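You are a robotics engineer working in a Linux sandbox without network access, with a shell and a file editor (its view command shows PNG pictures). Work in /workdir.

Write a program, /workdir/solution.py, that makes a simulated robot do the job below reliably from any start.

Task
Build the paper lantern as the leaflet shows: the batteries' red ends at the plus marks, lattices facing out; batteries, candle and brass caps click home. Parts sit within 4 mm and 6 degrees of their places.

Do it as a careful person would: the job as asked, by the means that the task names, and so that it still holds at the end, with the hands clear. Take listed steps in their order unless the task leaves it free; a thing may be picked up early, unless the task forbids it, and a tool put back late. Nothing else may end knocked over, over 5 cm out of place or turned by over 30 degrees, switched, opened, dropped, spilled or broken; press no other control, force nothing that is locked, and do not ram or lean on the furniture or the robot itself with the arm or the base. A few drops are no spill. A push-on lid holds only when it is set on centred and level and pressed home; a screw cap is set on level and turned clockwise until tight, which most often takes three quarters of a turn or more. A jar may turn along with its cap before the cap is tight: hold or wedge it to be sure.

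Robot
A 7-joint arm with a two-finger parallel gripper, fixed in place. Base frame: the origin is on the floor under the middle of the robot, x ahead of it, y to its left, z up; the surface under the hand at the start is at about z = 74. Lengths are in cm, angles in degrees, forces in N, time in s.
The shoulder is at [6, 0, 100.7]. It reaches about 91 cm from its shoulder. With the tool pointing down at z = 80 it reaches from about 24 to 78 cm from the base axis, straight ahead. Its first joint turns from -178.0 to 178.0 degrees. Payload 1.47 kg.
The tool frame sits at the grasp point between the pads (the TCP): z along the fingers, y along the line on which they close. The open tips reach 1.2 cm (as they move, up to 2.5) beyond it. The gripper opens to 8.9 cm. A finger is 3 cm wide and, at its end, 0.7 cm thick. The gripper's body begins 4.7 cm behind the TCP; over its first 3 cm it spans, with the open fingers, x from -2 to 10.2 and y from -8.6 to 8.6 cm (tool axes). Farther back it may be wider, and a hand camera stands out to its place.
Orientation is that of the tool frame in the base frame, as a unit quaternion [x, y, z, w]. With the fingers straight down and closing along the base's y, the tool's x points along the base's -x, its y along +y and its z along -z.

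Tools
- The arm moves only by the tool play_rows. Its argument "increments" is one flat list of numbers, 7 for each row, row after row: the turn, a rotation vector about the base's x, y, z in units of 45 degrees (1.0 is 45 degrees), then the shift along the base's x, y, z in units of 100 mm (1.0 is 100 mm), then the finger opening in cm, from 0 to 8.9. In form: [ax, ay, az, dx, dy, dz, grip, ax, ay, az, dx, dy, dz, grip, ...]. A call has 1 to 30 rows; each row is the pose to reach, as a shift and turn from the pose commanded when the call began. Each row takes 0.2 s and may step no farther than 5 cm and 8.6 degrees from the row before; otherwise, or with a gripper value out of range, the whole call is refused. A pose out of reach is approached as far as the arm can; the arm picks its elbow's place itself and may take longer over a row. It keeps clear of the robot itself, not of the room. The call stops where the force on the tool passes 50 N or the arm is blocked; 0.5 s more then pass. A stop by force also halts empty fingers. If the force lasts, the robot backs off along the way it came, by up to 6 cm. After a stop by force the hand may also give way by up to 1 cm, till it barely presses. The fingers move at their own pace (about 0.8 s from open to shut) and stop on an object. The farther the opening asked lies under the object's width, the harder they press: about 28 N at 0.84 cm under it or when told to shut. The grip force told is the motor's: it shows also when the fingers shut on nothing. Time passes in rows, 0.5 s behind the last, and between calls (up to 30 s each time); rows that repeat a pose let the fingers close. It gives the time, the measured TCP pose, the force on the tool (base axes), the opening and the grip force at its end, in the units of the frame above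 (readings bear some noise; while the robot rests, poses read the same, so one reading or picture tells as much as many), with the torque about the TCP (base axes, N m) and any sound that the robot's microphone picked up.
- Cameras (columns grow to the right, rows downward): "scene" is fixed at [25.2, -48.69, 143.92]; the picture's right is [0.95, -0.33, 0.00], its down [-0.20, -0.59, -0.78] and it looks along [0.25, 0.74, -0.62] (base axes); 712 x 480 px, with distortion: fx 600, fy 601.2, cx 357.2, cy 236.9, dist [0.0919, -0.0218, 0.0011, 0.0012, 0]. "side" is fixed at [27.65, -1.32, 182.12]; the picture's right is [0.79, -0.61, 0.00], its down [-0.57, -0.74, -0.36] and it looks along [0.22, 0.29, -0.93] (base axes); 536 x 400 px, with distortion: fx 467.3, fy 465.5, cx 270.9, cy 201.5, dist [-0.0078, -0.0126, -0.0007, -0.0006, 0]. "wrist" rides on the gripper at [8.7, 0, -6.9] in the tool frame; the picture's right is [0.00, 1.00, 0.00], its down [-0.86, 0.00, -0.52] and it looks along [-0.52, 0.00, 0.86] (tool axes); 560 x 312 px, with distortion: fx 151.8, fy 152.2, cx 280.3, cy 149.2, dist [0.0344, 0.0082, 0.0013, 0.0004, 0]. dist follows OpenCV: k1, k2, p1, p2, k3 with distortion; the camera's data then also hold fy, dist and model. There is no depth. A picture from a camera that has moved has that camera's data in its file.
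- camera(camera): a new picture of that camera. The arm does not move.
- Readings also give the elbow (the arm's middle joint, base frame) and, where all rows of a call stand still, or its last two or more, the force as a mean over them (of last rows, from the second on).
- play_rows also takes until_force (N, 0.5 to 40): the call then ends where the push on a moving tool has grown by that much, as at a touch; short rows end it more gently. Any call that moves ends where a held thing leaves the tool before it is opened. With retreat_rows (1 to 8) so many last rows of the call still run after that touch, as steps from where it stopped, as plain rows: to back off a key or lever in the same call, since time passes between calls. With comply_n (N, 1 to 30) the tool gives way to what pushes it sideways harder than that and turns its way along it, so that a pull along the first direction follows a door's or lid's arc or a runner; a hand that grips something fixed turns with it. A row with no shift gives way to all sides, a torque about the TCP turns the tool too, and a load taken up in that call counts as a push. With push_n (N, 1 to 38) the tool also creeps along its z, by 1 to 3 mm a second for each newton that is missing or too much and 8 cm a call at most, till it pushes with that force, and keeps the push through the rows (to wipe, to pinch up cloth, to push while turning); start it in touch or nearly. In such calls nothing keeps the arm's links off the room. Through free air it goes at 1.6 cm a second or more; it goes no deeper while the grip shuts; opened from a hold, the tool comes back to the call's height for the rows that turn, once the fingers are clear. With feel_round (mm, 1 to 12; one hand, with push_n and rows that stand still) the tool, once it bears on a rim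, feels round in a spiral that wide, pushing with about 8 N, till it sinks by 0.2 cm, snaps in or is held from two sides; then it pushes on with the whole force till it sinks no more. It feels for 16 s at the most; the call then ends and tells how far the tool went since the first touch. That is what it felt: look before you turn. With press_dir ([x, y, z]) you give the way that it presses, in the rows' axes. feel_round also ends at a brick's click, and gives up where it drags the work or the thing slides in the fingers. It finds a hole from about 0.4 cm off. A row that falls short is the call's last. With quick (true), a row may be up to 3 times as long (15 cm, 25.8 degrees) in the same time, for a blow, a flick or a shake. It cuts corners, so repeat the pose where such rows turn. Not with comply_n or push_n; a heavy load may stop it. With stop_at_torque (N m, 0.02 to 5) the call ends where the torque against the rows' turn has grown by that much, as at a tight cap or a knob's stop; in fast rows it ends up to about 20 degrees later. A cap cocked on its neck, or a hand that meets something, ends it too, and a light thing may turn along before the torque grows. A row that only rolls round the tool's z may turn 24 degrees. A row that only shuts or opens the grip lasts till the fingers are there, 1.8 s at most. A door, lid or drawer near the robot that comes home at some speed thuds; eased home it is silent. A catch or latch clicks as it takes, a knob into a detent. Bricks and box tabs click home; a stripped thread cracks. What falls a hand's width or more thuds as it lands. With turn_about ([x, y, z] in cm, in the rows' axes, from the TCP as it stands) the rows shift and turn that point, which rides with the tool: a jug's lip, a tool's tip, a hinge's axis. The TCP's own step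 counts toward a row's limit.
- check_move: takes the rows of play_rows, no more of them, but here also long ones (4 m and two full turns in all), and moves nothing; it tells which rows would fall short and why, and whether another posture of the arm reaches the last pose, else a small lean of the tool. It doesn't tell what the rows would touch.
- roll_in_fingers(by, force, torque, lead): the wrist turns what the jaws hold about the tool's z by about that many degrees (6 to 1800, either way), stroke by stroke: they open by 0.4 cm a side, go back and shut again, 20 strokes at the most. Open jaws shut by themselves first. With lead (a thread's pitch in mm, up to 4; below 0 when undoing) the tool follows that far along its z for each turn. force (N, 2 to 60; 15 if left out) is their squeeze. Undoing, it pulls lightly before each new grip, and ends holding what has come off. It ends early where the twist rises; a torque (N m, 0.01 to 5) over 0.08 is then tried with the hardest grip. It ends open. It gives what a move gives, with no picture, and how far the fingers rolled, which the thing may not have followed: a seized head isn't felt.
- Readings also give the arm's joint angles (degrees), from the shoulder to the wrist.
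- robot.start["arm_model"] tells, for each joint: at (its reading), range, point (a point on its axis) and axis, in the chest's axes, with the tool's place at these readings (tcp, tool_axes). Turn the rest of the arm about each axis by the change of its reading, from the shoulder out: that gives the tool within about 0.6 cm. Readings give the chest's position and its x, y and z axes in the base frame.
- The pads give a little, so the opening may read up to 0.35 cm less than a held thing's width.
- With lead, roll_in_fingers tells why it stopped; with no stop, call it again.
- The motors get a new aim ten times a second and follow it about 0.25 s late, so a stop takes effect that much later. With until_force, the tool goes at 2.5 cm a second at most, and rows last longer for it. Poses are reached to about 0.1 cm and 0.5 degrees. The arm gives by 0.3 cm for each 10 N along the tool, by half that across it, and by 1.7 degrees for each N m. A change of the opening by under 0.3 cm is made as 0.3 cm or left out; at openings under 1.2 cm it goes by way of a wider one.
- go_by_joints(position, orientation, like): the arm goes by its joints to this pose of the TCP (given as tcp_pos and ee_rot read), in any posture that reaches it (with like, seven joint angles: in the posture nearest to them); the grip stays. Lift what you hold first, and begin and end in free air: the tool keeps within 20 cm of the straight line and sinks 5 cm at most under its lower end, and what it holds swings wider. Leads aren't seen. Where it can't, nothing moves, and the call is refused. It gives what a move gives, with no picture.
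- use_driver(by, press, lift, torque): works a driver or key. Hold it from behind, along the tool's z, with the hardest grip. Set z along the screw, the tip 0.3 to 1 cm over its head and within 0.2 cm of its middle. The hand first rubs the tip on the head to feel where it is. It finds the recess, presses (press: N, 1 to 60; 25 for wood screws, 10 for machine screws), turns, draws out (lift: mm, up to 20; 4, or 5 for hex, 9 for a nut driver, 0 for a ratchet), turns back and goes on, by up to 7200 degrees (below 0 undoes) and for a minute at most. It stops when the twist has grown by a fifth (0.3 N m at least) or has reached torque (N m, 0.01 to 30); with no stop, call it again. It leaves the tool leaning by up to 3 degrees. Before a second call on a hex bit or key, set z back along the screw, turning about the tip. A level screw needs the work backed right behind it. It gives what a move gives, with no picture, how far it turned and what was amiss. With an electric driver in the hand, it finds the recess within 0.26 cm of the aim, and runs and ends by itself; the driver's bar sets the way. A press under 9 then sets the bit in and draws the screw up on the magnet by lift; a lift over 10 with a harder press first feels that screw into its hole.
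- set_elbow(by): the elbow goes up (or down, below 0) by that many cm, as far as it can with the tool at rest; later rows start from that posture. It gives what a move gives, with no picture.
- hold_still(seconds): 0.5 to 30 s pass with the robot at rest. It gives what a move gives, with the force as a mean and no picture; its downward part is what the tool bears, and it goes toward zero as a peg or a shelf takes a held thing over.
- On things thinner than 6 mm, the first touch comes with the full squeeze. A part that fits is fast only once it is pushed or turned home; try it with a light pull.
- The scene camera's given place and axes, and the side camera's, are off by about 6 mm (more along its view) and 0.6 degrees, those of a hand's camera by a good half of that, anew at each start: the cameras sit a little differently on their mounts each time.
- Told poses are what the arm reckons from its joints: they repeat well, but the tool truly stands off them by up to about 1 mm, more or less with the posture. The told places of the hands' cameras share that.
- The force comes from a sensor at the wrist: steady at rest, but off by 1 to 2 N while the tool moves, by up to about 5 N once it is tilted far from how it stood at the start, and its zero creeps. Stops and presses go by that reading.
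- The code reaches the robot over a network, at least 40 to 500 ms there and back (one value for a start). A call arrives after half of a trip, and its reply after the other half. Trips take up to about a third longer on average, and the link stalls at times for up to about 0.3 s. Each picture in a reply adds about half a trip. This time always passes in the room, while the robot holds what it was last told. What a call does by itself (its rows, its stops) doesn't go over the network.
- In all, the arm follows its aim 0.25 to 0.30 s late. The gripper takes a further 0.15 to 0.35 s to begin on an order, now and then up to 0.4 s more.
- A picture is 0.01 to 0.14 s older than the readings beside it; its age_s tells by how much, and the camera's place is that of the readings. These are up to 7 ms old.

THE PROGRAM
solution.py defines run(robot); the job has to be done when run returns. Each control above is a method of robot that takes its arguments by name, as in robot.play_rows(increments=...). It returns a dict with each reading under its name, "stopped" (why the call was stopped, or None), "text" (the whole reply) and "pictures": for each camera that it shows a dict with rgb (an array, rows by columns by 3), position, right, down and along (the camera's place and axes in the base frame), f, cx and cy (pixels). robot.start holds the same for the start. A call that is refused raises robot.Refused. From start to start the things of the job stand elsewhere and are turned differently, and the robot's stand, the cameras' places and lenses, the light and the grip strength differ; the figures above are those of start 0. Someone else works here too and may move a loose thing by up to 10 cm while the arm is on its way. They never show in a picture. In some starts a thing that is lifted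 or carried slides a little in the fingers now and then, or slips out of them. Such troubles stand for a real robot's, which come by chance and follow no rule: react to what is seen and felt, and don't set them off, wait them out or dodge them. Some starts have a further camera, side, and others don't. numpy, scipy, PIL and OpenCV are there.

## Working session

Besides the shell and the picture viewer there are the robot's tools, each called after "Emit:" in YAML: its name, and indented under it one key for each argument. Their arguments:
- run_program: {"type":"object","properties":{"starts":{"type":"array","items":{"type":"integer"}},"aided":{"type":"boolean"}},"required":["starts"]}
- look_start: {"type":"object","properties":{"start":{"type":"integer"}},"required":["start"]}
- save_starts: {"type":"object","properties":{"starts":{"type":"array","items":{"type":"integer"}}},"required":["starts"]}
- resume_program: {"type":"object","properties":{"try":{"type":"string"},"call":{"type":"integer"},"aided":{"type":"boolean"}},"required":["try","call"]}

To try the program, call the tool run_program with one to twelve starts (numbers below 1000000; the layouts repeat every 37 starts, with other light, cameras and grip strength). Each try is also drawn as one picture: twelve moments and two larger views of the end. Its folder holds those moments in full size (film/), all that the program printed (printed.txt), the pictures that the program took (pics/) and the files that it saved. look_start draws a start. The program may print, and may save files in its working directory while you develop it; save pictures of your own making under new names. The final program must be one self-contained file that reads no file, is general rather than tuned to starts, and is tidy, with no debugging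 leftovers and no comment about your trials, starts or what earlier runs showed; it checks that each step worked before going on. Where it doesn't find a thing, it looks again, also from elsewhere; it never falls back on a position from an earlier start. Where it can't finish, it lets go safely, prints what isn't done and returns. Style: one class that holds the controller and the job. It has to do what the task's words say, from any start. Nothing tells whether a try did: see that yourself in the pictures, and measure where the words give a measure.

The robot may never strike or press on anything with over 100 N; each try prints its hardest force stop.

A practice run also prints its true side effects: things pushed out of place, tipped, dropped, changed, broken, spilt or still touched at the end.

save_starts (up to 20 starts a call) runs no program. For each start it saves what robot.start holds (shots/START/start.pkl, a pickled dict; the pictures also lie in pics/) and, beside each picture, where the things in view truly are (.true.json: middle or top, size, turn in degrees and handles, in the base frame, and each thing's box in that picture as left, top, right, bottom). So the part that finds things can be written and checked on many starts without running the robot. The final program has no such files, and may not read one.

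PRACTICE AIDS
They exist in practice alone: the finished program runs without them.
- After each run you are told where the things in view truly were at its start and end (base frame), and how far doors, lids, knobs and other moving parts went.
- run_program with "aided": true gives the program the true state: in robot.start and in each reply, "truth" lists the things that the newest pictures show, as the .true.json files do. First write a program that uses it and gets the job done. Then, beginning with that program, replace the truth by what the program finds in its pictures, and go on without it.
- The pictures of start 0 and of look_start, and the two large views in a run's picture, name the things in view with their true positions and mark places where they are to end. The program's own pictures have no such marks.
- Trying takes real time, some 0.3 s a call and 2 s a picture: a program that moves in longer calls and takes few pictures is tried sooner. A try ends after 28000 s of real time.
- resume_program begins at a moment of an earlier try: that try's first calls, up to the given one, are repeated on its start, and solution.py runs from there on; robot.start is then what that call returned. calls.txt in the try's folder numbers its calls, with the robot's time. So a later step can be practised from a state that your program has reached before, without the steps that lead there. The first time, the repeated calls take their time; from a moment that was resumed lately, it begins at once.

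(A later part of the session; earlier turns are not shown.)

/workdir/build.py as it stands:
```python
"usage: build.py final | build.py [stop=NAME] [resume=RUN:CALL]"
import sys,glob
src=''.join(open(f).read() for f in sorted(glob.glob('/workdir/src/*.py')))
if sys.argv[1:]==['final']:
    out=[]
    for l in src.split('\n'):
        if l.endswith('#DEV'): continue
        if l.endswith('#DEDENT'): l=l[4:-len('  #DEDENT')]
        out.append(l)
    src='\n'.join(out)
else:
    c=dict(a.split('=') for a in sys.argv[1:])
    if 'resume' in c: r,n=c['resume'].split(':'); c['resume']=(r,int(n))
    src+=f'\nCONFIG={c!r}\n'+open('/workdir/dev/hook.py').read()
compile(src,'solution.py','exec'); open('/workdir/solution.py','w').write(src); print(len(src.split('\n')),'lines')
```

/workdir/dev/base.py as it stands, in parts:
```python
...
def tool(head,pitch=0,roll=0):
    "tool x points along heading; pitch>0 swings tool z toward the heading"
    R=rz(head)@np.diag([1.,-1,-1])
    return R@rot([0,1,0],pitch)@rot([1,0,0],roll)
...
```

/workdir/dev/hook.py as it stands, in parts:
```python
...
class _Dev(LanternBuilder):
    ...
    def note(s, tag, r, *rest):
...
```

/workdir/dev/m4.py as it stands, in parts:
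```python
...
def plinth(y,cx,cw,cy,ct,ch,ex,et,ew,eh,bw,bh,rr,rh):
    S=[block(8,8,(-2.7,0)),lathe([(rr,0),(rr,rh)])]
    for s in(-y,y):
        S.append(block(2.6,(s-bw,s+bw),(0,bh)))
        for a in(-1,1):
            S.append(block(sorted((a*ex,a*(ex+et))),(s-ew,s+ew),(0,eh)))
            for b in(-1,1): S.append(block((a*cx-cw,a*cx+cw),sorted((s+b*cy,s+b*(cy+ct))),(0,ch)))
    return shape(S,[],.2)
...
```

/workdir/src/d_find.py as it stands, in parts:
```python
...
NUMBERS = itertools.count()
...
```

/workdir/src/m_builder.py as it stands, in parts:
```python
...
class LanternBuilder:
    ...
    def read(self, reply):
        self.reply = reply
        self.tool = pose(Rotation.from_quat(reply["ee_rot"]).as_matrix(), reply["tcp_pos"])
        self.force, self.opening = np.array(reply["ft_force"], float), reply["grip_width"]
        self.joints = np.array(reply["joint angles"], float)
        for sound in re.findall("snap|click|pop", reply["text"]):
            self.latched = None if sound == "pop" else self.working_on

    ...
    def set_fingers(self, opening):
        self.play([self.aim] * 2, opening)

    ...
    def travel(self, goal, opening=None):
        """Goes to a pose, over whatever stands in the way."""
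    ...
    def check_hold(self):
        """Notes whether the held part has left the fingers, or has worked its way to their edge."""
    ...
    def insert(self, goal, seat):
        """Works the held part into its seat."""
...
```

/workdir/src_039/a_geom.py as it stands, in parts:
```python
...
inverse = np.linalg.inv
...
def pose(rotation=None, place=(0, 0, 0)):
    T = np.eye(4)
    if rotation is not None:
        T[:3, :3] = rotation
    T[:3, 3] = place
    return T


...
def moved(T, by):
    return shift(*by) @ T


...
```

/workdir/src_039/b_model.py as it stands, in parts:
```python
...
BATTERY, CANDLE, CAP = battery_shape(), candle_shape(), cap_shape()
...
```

```bash
cd /workdir && grep -n "TROUBLE\|^[0-9]* .*---" runs/038_start41/log.txt 2>/dev/null | cut -c1-140 | tail -22; ls runs/038_start41 | head -50; cat dev/hook.py
```

```text
164:312 600s --- red panels cpu 56
176:333 644s --- lower rails cpu 58
187:363 689s TROUBLE a rail slipped out of the fingers
188:363 689s --- lower rails cpu 64
200:387 726s --- lower rails cpu 67
207:400 747s TROUBLE a rail slipped out of the fingers
208:400 747s --- lower rails cpu 69
211:408 757s TROUBLE there is no way to take a rail
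212:408 757s --- lower rails cpu 77
216:416 789s TROUBLE there is no way to take a rail
217:416 789s --- lower rails cpu 99
221:424 816s TROUBLE there is no way to take a rail
222:424 816s --- lower rails cpu 117
224:428 823s TROUBLE there is no way to take a rail
225:428 823s --- lower rails cpu 123
229:436 851s TROUBLE there is no way to take a rail
230:436 851s --- lower rails cpu 141
234:444 877s TROUBLE there is no way to take a rail
235:444 877s --- lower rails cpu 160
237:448 884s TROUBLE there is no way to take a rail
238:448 884s --- lower rails cpu 165
240:452 893s TROUBLE there is no way to take a rail
calls.log
calls.txt
ck_129.pkl
ck_148.pkl
ck_175.pkl
ck_194.pkl
ck_211.pkl
ck_228.pkl
ck_245.pkl
ck_267.pkl
ck_29.pkl
ck_291.pkl
ck_312.pkl
ck_333.pkl
ck_363.pkl
ck_387.pkl
ck_400.pkl
ck_408.pkl
ck_416.pkl
ck_424.pkl
ck_428.pkl
ck_436.pkl
ck_444.pkl
ck_448.pkl
ck_61.pkl
ck_80.pkl
ck_93.pkl
film
film.png
fits.pkl
log.txt
mine
pics
printed.txt
solution.py
truth.log


# ================================================================ DEV ONLY
import pickle as _pk, time as _tm, os as _os, json as _js, traceback as _tb, io as _io
np.set_printoptions(precision=2, suppress=True, linewidth=220)
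def vec(T): return np.r_[T[:3,3],np.degrees(Rotation.from_matrix(T[:3,:3]).as_rotvec())]
_NAMED = {m.name: m for m, _ in STOCK}
_NAMED.update({f'{n}#{k}': w for n, ws in WAYS.items() for k, w in enumerate(ws)})
_TRUE = {'battery': 'lantern battery', 'post': 'grooved post', 'rail': 'top rail', 'roof': 'lantern roof', 'plinth': 'lantern plinth', 'lantern': 'lantern plinth', 'cream panel': 'cream lattice panel', 'red panel': 'red lattice panel'}
_IDS = {id(v): k for k, v in _NAMED.items()}
def _pic(path):
    p = _js.load(open(path + '.json')); p['rgb'] = cv2.imread(path + '.png')[..., ::-1].copy(); return p
def _view(meta):
    if '/pics/' in meta['path']:
        import glob; want = meta['tool'][:3, 3] + meta['tool'][:3, :3] @ CAMERA_PLACE
        meta['path'] = min(glob.glob(_os.path.dirname(meta['path']) + '/*wrist.json'), key=lambda f: np.linalg.norm(_js.load(open(f))['position'] - want))[:-5]
    v = make_view(_pic(meta['path']), meta['tool'], meta['opening'], meta.get('cast', np.array([.18, .23]))); v.cast = meta.get('cast', np.array([.18, .23])); v.fix = meta['fix']; v.path = meta['path']; return v
def _meta(v): return dict(path=v.path, tool=v.tool, opening=v.opening, fix=v.fix, cast=v.cast)
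class _P(_pk.Pickler):
    def persistent_id(s, o):
        if id(o) in _IDS: return _IDS[id(o)]
        if isinstance(o, SimpleNamespace) and hasattr(o, 'smooth'): return _pk.dumps(_meta(o)).hex()
class _U(_pk.Unpickler):
    cache = {}
    def persistent_load(s, k):
        if k in _NAMED: return _NAMED[k]
        if k not in s.cache: s.cache[k] = _view(_pk.loads(bytes.fromhex(k)))
        return s.cache[k]
class _Robot:
    def __init__(s, r, n=0): s.r = r; s.n = n; s.start = r.start; s.Refused = r.Refused; s.f = open('calls.log', 'w', buffering=1); s.truth = []; s.tf = open('truth.log', 'w', buffering=1)
    def __getattr__(s, name):
        def call(**kw):
            d = getattr(s.r, name)(**kw); s.n += 1
            if name == 'camera' and d.get('truth') is not None:
                s.truth = d['truth']['things'] if isinstance(d['truth'], dict) else d['truth']
                print(s.n, _js.dumps([[t['name'], t.get('centre'), t.get('yaw'), t.get('tilt')] for t in s.truth]), file=s.tf)
            inc = kw.get('increments'); o = {k: v for k, v in kw.items() if k != 'increments'}
            extra = [l for l in d['text'].split('\n') if l.split(':')[0] not in ('time', 'tcp_pos', 'ee_rot', 'ft_force', 'ft_torque', 'grip_width', 'finger_force', 'joint angles', 'elbow', 'chest position', 'chest axes', "joints allow a turn about the tool's z of")]
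            print(s.n, d.get('time'), name, f'{len(inc)//7}r g{inc[-1]:.1f}' if inc else '', o or '', d.get('tcp_pos'), 'F', d.get('ft_force'), 'T', d.get('ft_torque'), 'w', d.get('grip_width'), d.get('finger_force'), np.round(d.get('joint angles', [])).astype(int).tolist(), ' | '.join(extra)[:260] if name != 'camera' else '', file=s.f)
            return d
        return call
class _Dev(LanternBuilder):
    def seen(s, v, picture):
        if True:
            v.cast = np.median(s.casts, 0)
            _os.makedirs('mine', exist_ok=True); v.path = f'{_os.getcwd()}/mine/{s.robot.n:03d}_wrist'; p = dict(picture)
            cv2.imwrite(v.path + '.png', np.asarray(p.pop('rgb'))[..., 2::-1]); _js.dump({k: np.asarray(x).tolist() for k, x in p.items()}, open(v.path + '.json', 'w'))
    def note(s, tag, r, *rest):
        head = f'{s.robot.n} {s.reply["time"]:.0f}s {tag}'
        if r is not None:
            s.k += 1; head += f' #{s.k} {r.model.name} s{r.score:.2f} c{r.colour:.2f} n{r.seen:.0f} at{apply(r.pose, r.model.middle)}'
            name = _TRUE.get(r.model.name); mid = apply(r.pose, (r.model.corners.min(0) + r.model.corners.max(0)) / 2 if r.model is POST else r.model.middle)
            near = min([t for t in s.robot.truth if t['name'] == name], key=lambda t: np.linalg.norm(mid - t['centre']), default=None)
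            if near:
                e = mid - near['centre']; lw = r.pose[:3, 2 if r.model is BATTERY else 0]
                head += f' err{e} yaw{(bearing(lw) - near["yaw"] + 45) % 90 - 45:.0f} t{near["tilt"]}'
            _pk.dump(dict(k=s.k, n=s.robot.n, tag=tag, model=r.model.name, pose=r.pose, views=[_meta(v) for v in r.views], things=[(t.model.name, t.pose, t.lost) for t in s.things]), s.fits); s.fits.flush()
        print(head, *rest, file=s.log)
        if tag.isupper() and s.shown < 6: s.shown += 1; print(head[:60], *rest[:1])
    def checkpoint(s, name):
        with open(f'ck_{s.robot.n}.pkl', 'wb') as f: _P(f).dump({k: v for k, v in s.__dict__.items() if k not in ('robot', 'log', 'fits', 'reply', 'base', 'shown')})
        s.note('--- ' + name, None, f'cpu {_tm.process_time():.0f}')
        if name == CONFIG.get('stop'): raise SystemExit
        if CONFIG.get('collect'):
            out = []
            for t in sorted([t for t in s.things if t.carrier is None and not is_large(t.model)], key=lambda t: bearing(middle_of(t) - SHOULDER)):
                vs = []
                try:
                    for k in range(3): vs.append(s.look_at(middle_of(t), 15 + t.model.radius / 2, earlier=vs))
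                except RuntimeError as e: s.note('TROUBLE', None, e)
                out.append((t, vs))
            with open('collect.pkl', 'wb') as f: _P(f).dump((s.things, s.table, out))
            raise SystemExit
class _Drop(_Dev):
    "practice: lets panels fall on their way"
    def mount(s, plan):
        item = s.held.item
        if getattr(item, 'drops', 0):
            item.drops -= 1; item.haunts.insert(0, (s.plinth.pose @ plan.seat.pose, None))
            goal = moved(s.plinth.pose @ plan.goal @ inverse(s.held.grip), plan.rise * Z)
            rows = route(s.place_about_axis(), to_polar(goal), s.load(), room_of(s.others()))
            ok = [k for k, T in enumerate(rows) if np.linalg.norm((T - s.plinth.pose)[:2, 3]) > 11] or [0]
            far = [k for k in ok if np.linalg.norm((rows[k] - s.tool)[:2, 3]) > 3]
            k = int(s.rng.choice(far if far and s.rng.random() < .8 else ok)); s.play(rows[:k + 1]); s.set_fingers(3); s.note('dropping', None, k, len(rows), s.tool[:3, 3])
            s.reply['text'] += 'left the tool'; s.check_hold()
        return _Dev.mount(s, plan)
    def build(s):
        if s.plinth is None: s.survey()
        s.rng = np.random.default_rng(int(abs(s.plinth.pose[0, 3]) * 1000)); steps = s.steps
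        s.steps = steps[2:3]; _Dev.build(s); s.steps = steps
        for name, seats in steps[3:5]:
            for item in sorted([t for t in s.things if t.model is seats[0].model], key=lambda t: -reach_to(middle_of(t))):
                item.__dict__.setdefault('drops', 1 + (s.rng.random() < .4))
                while item.carrier is not s.plinth and item.failures < 4:
                    s.checkpoint(name)
                    try: s.fetch(item, [seat for seat in seats if seat.part is None])
                    except RuntimeError as e:
                        s.note('trouble', None, e)
                        if s.held: raise
                        if 'no way to take' in str(e) or 'not found' in str(e): item.failures += 1
                s.note('result', None, name, item.carrier is s.plinth)
class _DropAny(_Dev):
    "practice: lets parts other than panels fall on their way"
    def mount(s, plan):
        item = s.held.item
        if not hasattr(s, 'rng'): s.rng = np.random.default_rng(int(abs(s.plinth.pose[0, 3]) * 1000))
        if s.rng.random() < dict(battery=.25, candle=.4, post=.2, rail=.25, cap=.15, roof=.6).get(item.model.name, 0) * (getattr(item, 'drops', 0) < 1):
            item.drops = 1; item.haunts.insert(0, (s.plinth.pose @ plan.seat.pose, None))
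            goal = moved(s.plinth.pose @ plan.goal @ inverse(s.held.grip), plan.rise * Z)
            rows = route(s.place_about_axis(), to_polar(goal), s.load(), room_of(s.others()))
            k = int(s.rng.integers(len(rows) - 1)); s.play(rows[:k + 1]); s.set_fingers(s.opening + 1.5); s.note('dropping', None, item.model.name, k, len(rows), s.tool[:3, 3], round(np.linalg.norm((s.tool - s.plinth.pose)[:2, 3])))
            s.reply['text'] += 'left the tool'; s.shown = 9; s.check_hold()
        return _Dev.mount(s, plan)
def run(robot):
    global NUMBERS
    n = 0
    if CONFIG.get('resume'): n = CONFIG['resume'][1]
    b = {1: _Drop, 2: _DropAny}.get(int(CONFIG.get('drop', 0)), _Dev)(_Robot(robot, n)); b.k = b.shown = 0; b.base = n; b.log = open('log.txt', 'w', buffering=1); b.fits = open('fits.pkl', 'wb')
    if n:
        b.__dict__.update(_U(open(f'/workdir/runs/{CONFIG["resume"][0]}/ck_{n}.pkl', 'rb')).load()); NUMBERS = itertools.count(1000 + n * 10)
    try: b.run(); b.note('END', None, f'cpu {_tm.process_time():.0f}')
    except SystemExit: pass
    except Exception: print(_tb.format_exc()[-900:]); print(_tb.format_exc(), file=b.log)
```

```bash
cd /workdir && python build.py resume=038_start41:416
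```

```text
2536 lines
```

Emit:
resume_program:
  try: "038_start41"
  call: 416
  aided: true

```text
start 41: the program ran to its end; ended at 1374 s after 288 calls; force stops 0; side effects: none; picture: runs/040_start41/film.png
truly, at the start (base frame, cm): lantern plinth middle [46.2, -14.2, 76.0], turned 92.0 degrees; grooved post middle [54.5, -31.3, 83.0], turned -93.0 degrees; grooved post middle [54.3, -37.8, 83.0], turned -93.0 degrees; grooved post middle [54.0, -44.3, 83.0], turned -93.0 degrees; grooved post middle [53.7, -50.8, 83.0], turned -93.0 degrees; cream lattice panel middle [46.2, 29.2, 80.7], turned -93.0 degrees; red lattice panel middle [45.4, 14.8, 80.7], turned -93.0 degrees; cream lattice panel middle [53.2, 28.8, 80.7], turned -93.0 degrees; red lattice panel middle [52.4, 14.4, 80.7], turned -93.0 degrees; top rail middle [34.0, -34.7, 75.4], turned -93.0 degrees; top rail middle [39.0, -34.9, 75.4], turned -93.0 degrees; top rail middle [44.0, -35.2, 75.4], turned -93.0 degrees; top rail middle [49.0, -35.4, 75.4], turned -93.0 degrees; lantern roof middle [34.9, 10.4, 77.1], turned -161.0 degrees; lantern battery middle [30.0, -52.1, 75.3], turned 9.0 degrees; lantern battery middle [40.0, -55.3, 75.3], turned -87.0 degrees
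truly, at the end (base frame, cm): lantern plinth middle [46.2, -14.2, 76.0], turned 92.0 degrees; grooved post middle [52.4, -20.0, 83.0], turned 92.0 degrees; grooved post middle [52.0, -8.0, 83.0], turned -178.0 degrees; grooved post middle [40.4, -20.4, 83.0], turned 2.0 degrees; grooved post middle [40.0, -8.4, 83.0], turned -87.0 degrees; cream lattice panel middle [40.2, -14.4, 82.7], turned -88.0 degrees; red lattice panel middle [46.4, -20.2, 82.7], turned 2.0 degrees; cream lattice panel middle [52.2, -13.9, 82.7], turned 92.0 degrees; red lattice panel middle [46.0, -8.2, 82.7], turned -178.0 degrees; top rail middle [40.2, -14.5, 89.4], turned -88.0 degrees; top rail middle [46.4, -20.2, 89.4], turned -178.0 degrees; top rail middle [52.2, -14.0, 89.4], turned 92.0 degrees; top rail middle [46.0, -8.2, 89.4], turned 2.0 degrees; lantern roof middle [46.2, -14.2, 91.7], turned -178.0 degrees; lantern battery middle [42.8, -14.4, 77.9], turned 92.0 degrees; lantern battery middle [49.6, -14.1, 77.9], turned 92.0 degrees
420 793s MAKING ROOM rail
424 807s TROUBLE there is no way to take a rail
428 813s MAKING ROOM rail
432 827s TROUBLE there is no way to take a rail
436 834s PUSHING rail
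471 917s PUSHING rail
The lantern is built.
```

```bash
cd /workdir && sed -n 1,60p runs/040_start41/log.txt | cut -c1-170; grep -n "^4[34][0-9] " runs/040_start41/calls.log | cut -c1-190 | sed -n 6,14p
```

```text
416 789s --- lower rails cpu 1
420 793s locate #134 rail s0.73 c0.99 n1122 at[ 43.92 -35.16  75.39] err[ 0.02  0.04 -0.01] yaw0 t180  new 0.74 alone 0.73 0.2 up -1.00 [-0.01  0.02 -0.01]
420 793s MAKING ROOM rail rail
424 807s locate #135 rail s0.86 c1.00 n857 at[ 46.77 -34.21  75.36] err[-0.03 -0.01 -0.04] yaw0 t180  new 0.90 alone 0.89 0.3 up -1.00 [ 0.02 -0.03 -0.01]
424 807s TROUBLE there is no way to take a rail
424 807s --- lower rails cpu 13
428 813s locate #136 rail s0.70 c1.00 n1158 at[ 43.92 -35.13  75.41] err[0.02 0.07 0.01] yaw0 t180  new 0.75 alone 0.75 0.1 up -1.00 [-0.01  0.03  0.02]
428 813s MAKING ROOM rail rail
432 827s locate #137 rail s0.84 c1.00 n856 at[ 46.77 -34.25  75.39] err[-0.03 -0.05 -0.01] yaw0 t180  new 0.91 alone 0.93 0.1 up -1.00 [-0.   -0.03  0.03]
432 827s TROUBLE there is no way to take a rail
432 827s --- lower rails cpu 26
436 834s locate #138 rail s0.69 c1.00 n1129 at[ 43.92 -35.16  75.41] err[0.02 0.04 0.01] yaw0 t180  new 0.73 alone 0.74 0.4 up -1.00 [ 0.   -0.03  0.  ]
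436 834s PUSHING rail [ 43.92 -35.16  75.41] [-0.34 -6.99  0.  ] 20
441 866s --- lower rails cpu 38
445 870s locate #139 rail s0.75 c1.00 n854 at[ 43.68 -41.81  74.88] err[-0.22 -0.01 -0.52] yaw0 t180  new 0.75 alone 0.84 6.9 up -1.00 [ 0.15  0.34 -0.54]
449 875s locate #140 rail s0.67 c1.00 n1125 at[ 43.83 -41.79  75.39] err[-0.07  0.01 -0.01] yaw0 t180  new 0.64 alone 0.63 0.3 up -1.00 [0.15 0.01 0.51]
449 875s plan rail None cost 3.1 open 3.8 gap 0.17 tilt 7/0 [  -2.69    0.     -2.52   11.77   -0.   -179.61]
451 881s locate #141 rail s0.69 c1.00 n1539 at[ 43.81 -41.81  75.39] err[-0.09 -0.01 -0.01] yaw0 t180  new 0.80 alone 0.81 0.2 up -1.00 [-0.02 -0.01  0.  ]
456 889s hold #142 rail s0.75 c1.00 n417 at[ 43.72 -41.84  79.13] err[-0.08 -0.04  0.03] yaw0 t179 [-0.03 -0.01 -0.34] | alt 0.75 n418 [-0.02 -0.01 -0.25] 1.99
458 895s hold #143 rail s0.75 c1.00 n415 at[49.94 -0.   78.69] err[-0.06 -0.   -0.01] yaw-0 t173 [-0.01  0.02  0.01] | alt 0.75 n410 [-0.01  0.02 -0.1 ] 1.99
463 905s --- lower rails cpu 45
467 909s locate #144 rail s0.69 c1.00 n1143 at[49.92 -0.05 74.64] err[ 0.02 -0.05  0.04] yaw0 t180  new 0.71 alone 0.73 0.2 up -1.00 [-0.08 -0.05  0.04]
471 917s locate #145 rail s0.73 c1.00 n1118 at[ 46.78 -34.12  75.4 ] err[-0.02  0.08 -0.  ] yaw0 t180  new 0.79 alone 0.79 0.0 up -1.00 [0.01 0.12 0.01]
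471 917s PUSHING rail [ 46.78 -34.12  75.4 ] [ -0.12 -10.     0.  ] 23
476 948s --- lower rails cpu 53
480 952s locate #146 rail s0.79 c1.00 n993 at[ 46.84 -43.73  75.39] err[ 0.04 -0.03 -0.01] yaw0 t180  new 0.84 alone 0.84 0.1 up -1.00 [ 0.18  0.35 -0.01]
484 961s locate #147 rail s0.68 c1.00 n1006 at[49.89  0.01 74.61] err[-0.01  0.01  0.01] yaw-0 t180  new 0.71 alone 0.70 0.2 up -1.00 [-0.03  0.06 -0.03]
484 961s plan rail None cost 7.6 open 2.7 gap 0.60 tilt 38/52 [ -0.59   0.    -2.57  57.86   0.   170.45]
486 986s locate #148 rail s0.66 c1.00 n1331 at[49.9 -0.  74.6] err[ 0. -0. -0.] yaw-0 t180  new 0.60 alone 0.69 0.7 up -1.00 [ 0.01 -0.01 -0.01]
491 996s hold #149 rail s0.69 c0.11 n330 at[49.76 -0.02 78.29] err[-0.14 -0.02 -0.01] yaw-0 t180 [-0.08  0.05 -0.28] | alt 0.73 n327 [-0.06  0.1   0.15] 1.99
494 1001s hold #150 rail s0.69 c0.69 n328 at[64.01 -4.13 85.41] err[ 0.01 -0.13 -0.09] yaw9 t90 [0.03 0.04 0.39] | alt 0.70 n328 [0.03 0.05 0.44] 1.99
499 1010s --- lower rails cpu 77
503 1018s locate #151 rail s0.70 c0.51 n962 at[63.95 -4.03 82.41] err[-0.05 -0.03  0.01] yaw-27 t90  new 0.73 alone 0.74 0.2 up -0.00 [-0.05 -0.03  0.01]
507 1024s locate #152 rail s0.70 c0.41 n965 at[63.97 -4.04 82.41] err[-0.03 -0.04  0.01] yaw-23 t90  new 0.72 alone 0.73 0.1 up -0.00 [ 0.01 -0.01  0.01]
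507 1024s plan rail ('lower rails', 0) cost 6.5 open 3.8 gap 0.60 tilt 53/38 [ -1.31   0.     1.7  170.45  -0.    57.86]
509 1030s locate #153 rail s0.72 c0.55 n1428 at[63.99 -4.02 82.41] err[-0.01 -0.02  0.01] yaw-38 t90  new 0.79 alone 0.80 0.0 up -0.00 [ 0.02  0.02 -0.  ]
514 1040s hold #154 rail s0.69 c0.78 n493 at[63.96 -3.94 86.15] err[-0.04  0.06 -0.05] yaw-19 t90 [-0.01  0.02 -0.39] | alt 0.71 n491 [-0.02  0.06 -0.23] 1.99
516 1045s hold #155 rail s0.73 c1.00 n487 at[ 52.13 -14.07  94.83] err[-0.07 -0.07  0.03] yaw1 t0 [-0.    0.03  0.16] | alt 0.73 n487 [-0.    0.04  0.09] 1.99
516 1045s plinth #156 plinth s0.53 c0.67 n2026 at[ 46.06 -14.27  75.99] err[-0.14 -0.07 -0.01] yaw0 t0 1 [-0.13 -0.03  0.01] 0.0
518 1050s probe [0 0] 0.04 [0.19 0.03 0.17] [-0.01 -0.04  0.04] [ 0.9 -0.4 -1. ]
520 1055s lowered -0.0 [ 1.  -0.3 -0.4]
523 1058s plinth #157 plinth s0.53 c0.66 n1956 at[ 46.08 -14.28  75.99] err[-0.12 -0.08 -0.01] yaw0 t0 1 [ 0.02 -0.01  0.01] -0.0
523 1058s check #158 rail s0.84 c1.00 n427 at[ 52.03 -14.06  89.43] err[-0.07 -0.06  0.03] yaw0 t0 0.12 [-0.04 -0.03  0.03] [0.84 0.7  0.81 0.79 0.68 0.81 0.81]
523 1058s --- upper rails cpu 81
527 1064s locate #159 rail s0.79 c1.00 n1015 at[ 49.17 -35.4   75.39] err[-0.03  0.   -0.01] yaw0 t180  new 0.86 alone 0.86 0.4 up -1.00 [-0.   -0.01 -0.  ]
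527 1064s plan rail ('upper rails', 0) cost 1.7 open 3.8 gap 0.60 tilt 0/0 [  1.9    0.    -2.15   0.     0.   180.  ]
529 1066s locate #160 rail s0.79 c1.00 n1524 at[ 49.18 -35.43  75.39] err[-0.02 -0.03 -0.01] yaw-0 t180  new 0.82 alone 0.81 0.1 up -1.00 [ 0.   -0.03  0.01]
534 1074s hold #161 rail s0.67 c1.00 n444 at[ 49.16 -35.48  79.19] err[-0.04 -0.08 -0.01] yaw0 t180 [-0.03  0.02 -0.21] | alt 0.68 n445 [-0.03  0.06 -0.46] 1.99
536 1079s hold #162 rail s0.77 c0.96 n444 at[45.79 -8.33 94.21] err[-0.01 -0.03  0.01] yaw-0 t180 [-0.02  0.01  0.  ] | alt 0.77 n444 [-0.02  0.01 -0.03] 1.99
536 1079s plinth #163 plinth s0.57 c0.55 n2461 at[ 46.15 -14.33  75.95] err[-0.05 -0.13 -0.05] yaw0 t0 1 [ 0.07 -0.05 -0.03] 0.0
538 1084s probe [0 0] 0.02 [-0.    0.19  0.1 ] [0.01 0.01 0.02] [ 0.1  0.  -0.1]
539 1086s lowered 0.58 [0.2 0.1 0.4]
540 1093s swayed 0.6 0.58 [0.4 1.  4.5] [0.03, 0.14, -0.02]
541 1094s lowered 0.56 [0.2 0.2 0.5]
542 1101s swayed 0.9 0.6 [0.4 0.6 0.1] [-0.03, 0.05, 0.01]
543 1102s lowered 0.58 [0.3 0.4 0.5]
544 1109s swayed 1.1 0.58 [ 0.1  0.3 -0.2] [-0.03, 0.02, 0.01]
545 1110s lowered 0.55 [0.4 0.2 0.3]
546 1117s swayed 1.1 0.5 [ 0.2  0.4 -0.2] [-0.01, 0.04, 0.02]
547 1119s lowered -0.02 [0.3 0.7 2.6]
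19:435 833.9 play_rows 10r g3.5  [37.43, -29.56, 85.04] F [0.0, -0.1, 0.1] T [0.02, 0.0, 0.01] w 3.51 0.0 [-6, 4, -37, 135, 3, 43, 72] 
20:436 None camera  {'camera': 'wrist'} None F None T None w None None [] 
21:437 848.9 play_rows 10r g0.0  [45.2, -26.99, 83.43] F [-0.2, 0.2, 0.2] T [-0.04, -0.04, 0.0] w 0.0 22.2 [-16, 27, -26, 105, 20, 71, 12] 
22:438 854.4 play_rows 24r g0.0 {'until_force': 4} [44.25, -25.21, 77.77] F [-0.4, 0.0, 0.7] T [-0.03, -0.07, -0.01] w 0.0 21.8 [-15, 30, -24, 112, 23, 62, 10] 
23:439 861.0 play_rows 30r g0.0 {'until_force': 8} [44.02, -31.19, 77.76] F [-0.4, -0.1, 0.3] T [0.0, -0.08, -0.02] w 0.0 22.1 [-21, 36, -25, 102, 22, 67, 6] 
24:440 862.6 play_rows 5r g0.0 {'until_force': 8} [43.9, -32.23, 77.81] F [-0.2, 0.0, 0.3] T [0.0, -0.04, 0.0] w 0.0 21.7 [-22, 37, -25, 100, 22, 67, 5] 
25:441 865.6 play_rows 10r g0.0 {'until_force': 8} [44.83, -34.05, 83.44] F [-0.3, 0.2, 0.2] T [-0.04, -0.03, 0.0] w 0.0 22.3 [-23, 35, -26, 93, 20, 76, 7] 
26:442 867.2 play_rows 5r g0.0  [42.72, -41.26, 86.75] F [0.1, -0.3, 0.1] T [0.04, 0.02, 0.0] w 0.0 22.1 [-23, 24, -28, 106, 14, 54, -9] 
27:443 None camera  {'camera': 'wrist'} None F None T None w None None [] 
```

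View /workdir/runs/040_start41/film.png

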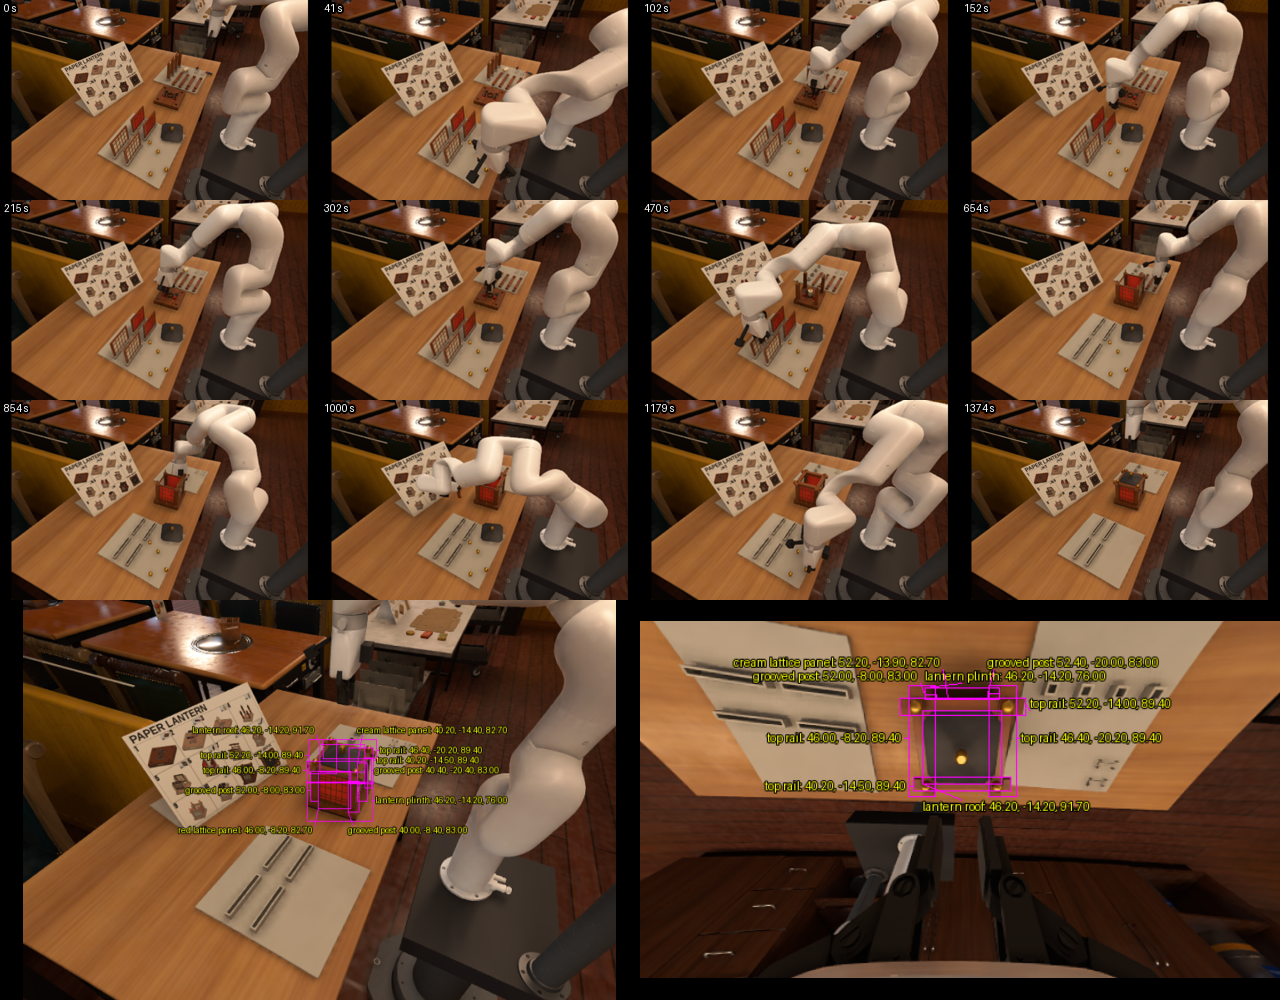

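```bash
cd /workdir && python - <<'EOF'
p='dev/hook.py'; s=open(p).read()
s=s.replace("def run(robot):\n    global NUMBERS",'''class _DropCap(_Dev):
    "practice: lets caps fall beside the lantern"
    def mount(s, plan):
        item = s.held.item
        if not hasattr(s, 'rng'): s.rng = np.random.default_rng(int(abs(s.plinth.pose[0, 3]) * 1000))
        if item.model is CAP and not getattr(item, 'drops', 0) and s.rng.random() < .6:
            item.drops = 1; item.haunts.insert(0, (s.plinth.pose @ plan.seat.pose, None))
            goal = moved(s.plinth.pose @ plan.goal @ inverse(s.held.grip), plan.rise * Z)
            off = plan.seat.pose[:3, 3] * (1, 1, 0); k = int(s.rng.integers(2)); off[k] = np.sign(off[k]) * s.rng.uniform(9, 10); off[1 - k] *= s.rng.uniform(0, 1.2)
            by = s.plinth.pose[:3, :3] @ (off - plan.seat.pose[:3, 3] * (1, 1, 0))
            s.travel(moved(goal, by)); s.set_fingers(s.opening + 1.5); s.note('dropping', None, item.model.name, off, s.tool[:3, 3])
            s.reply['text'] += 'left the tool'; s.shown = 9; s.check_hold()
        return _Dev.mount(s, plan)
def run(robot):
    global NUMBERS''')
s=s.replace("{1: _Drop, 2: _DropAny}","{1: _Drop, 2: _DropAny, 3: _DropCap}")
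open(p,'w').write(s)
EOF
cp -r src src_040; python build.py drop=3
```

```text
2549 lines
```

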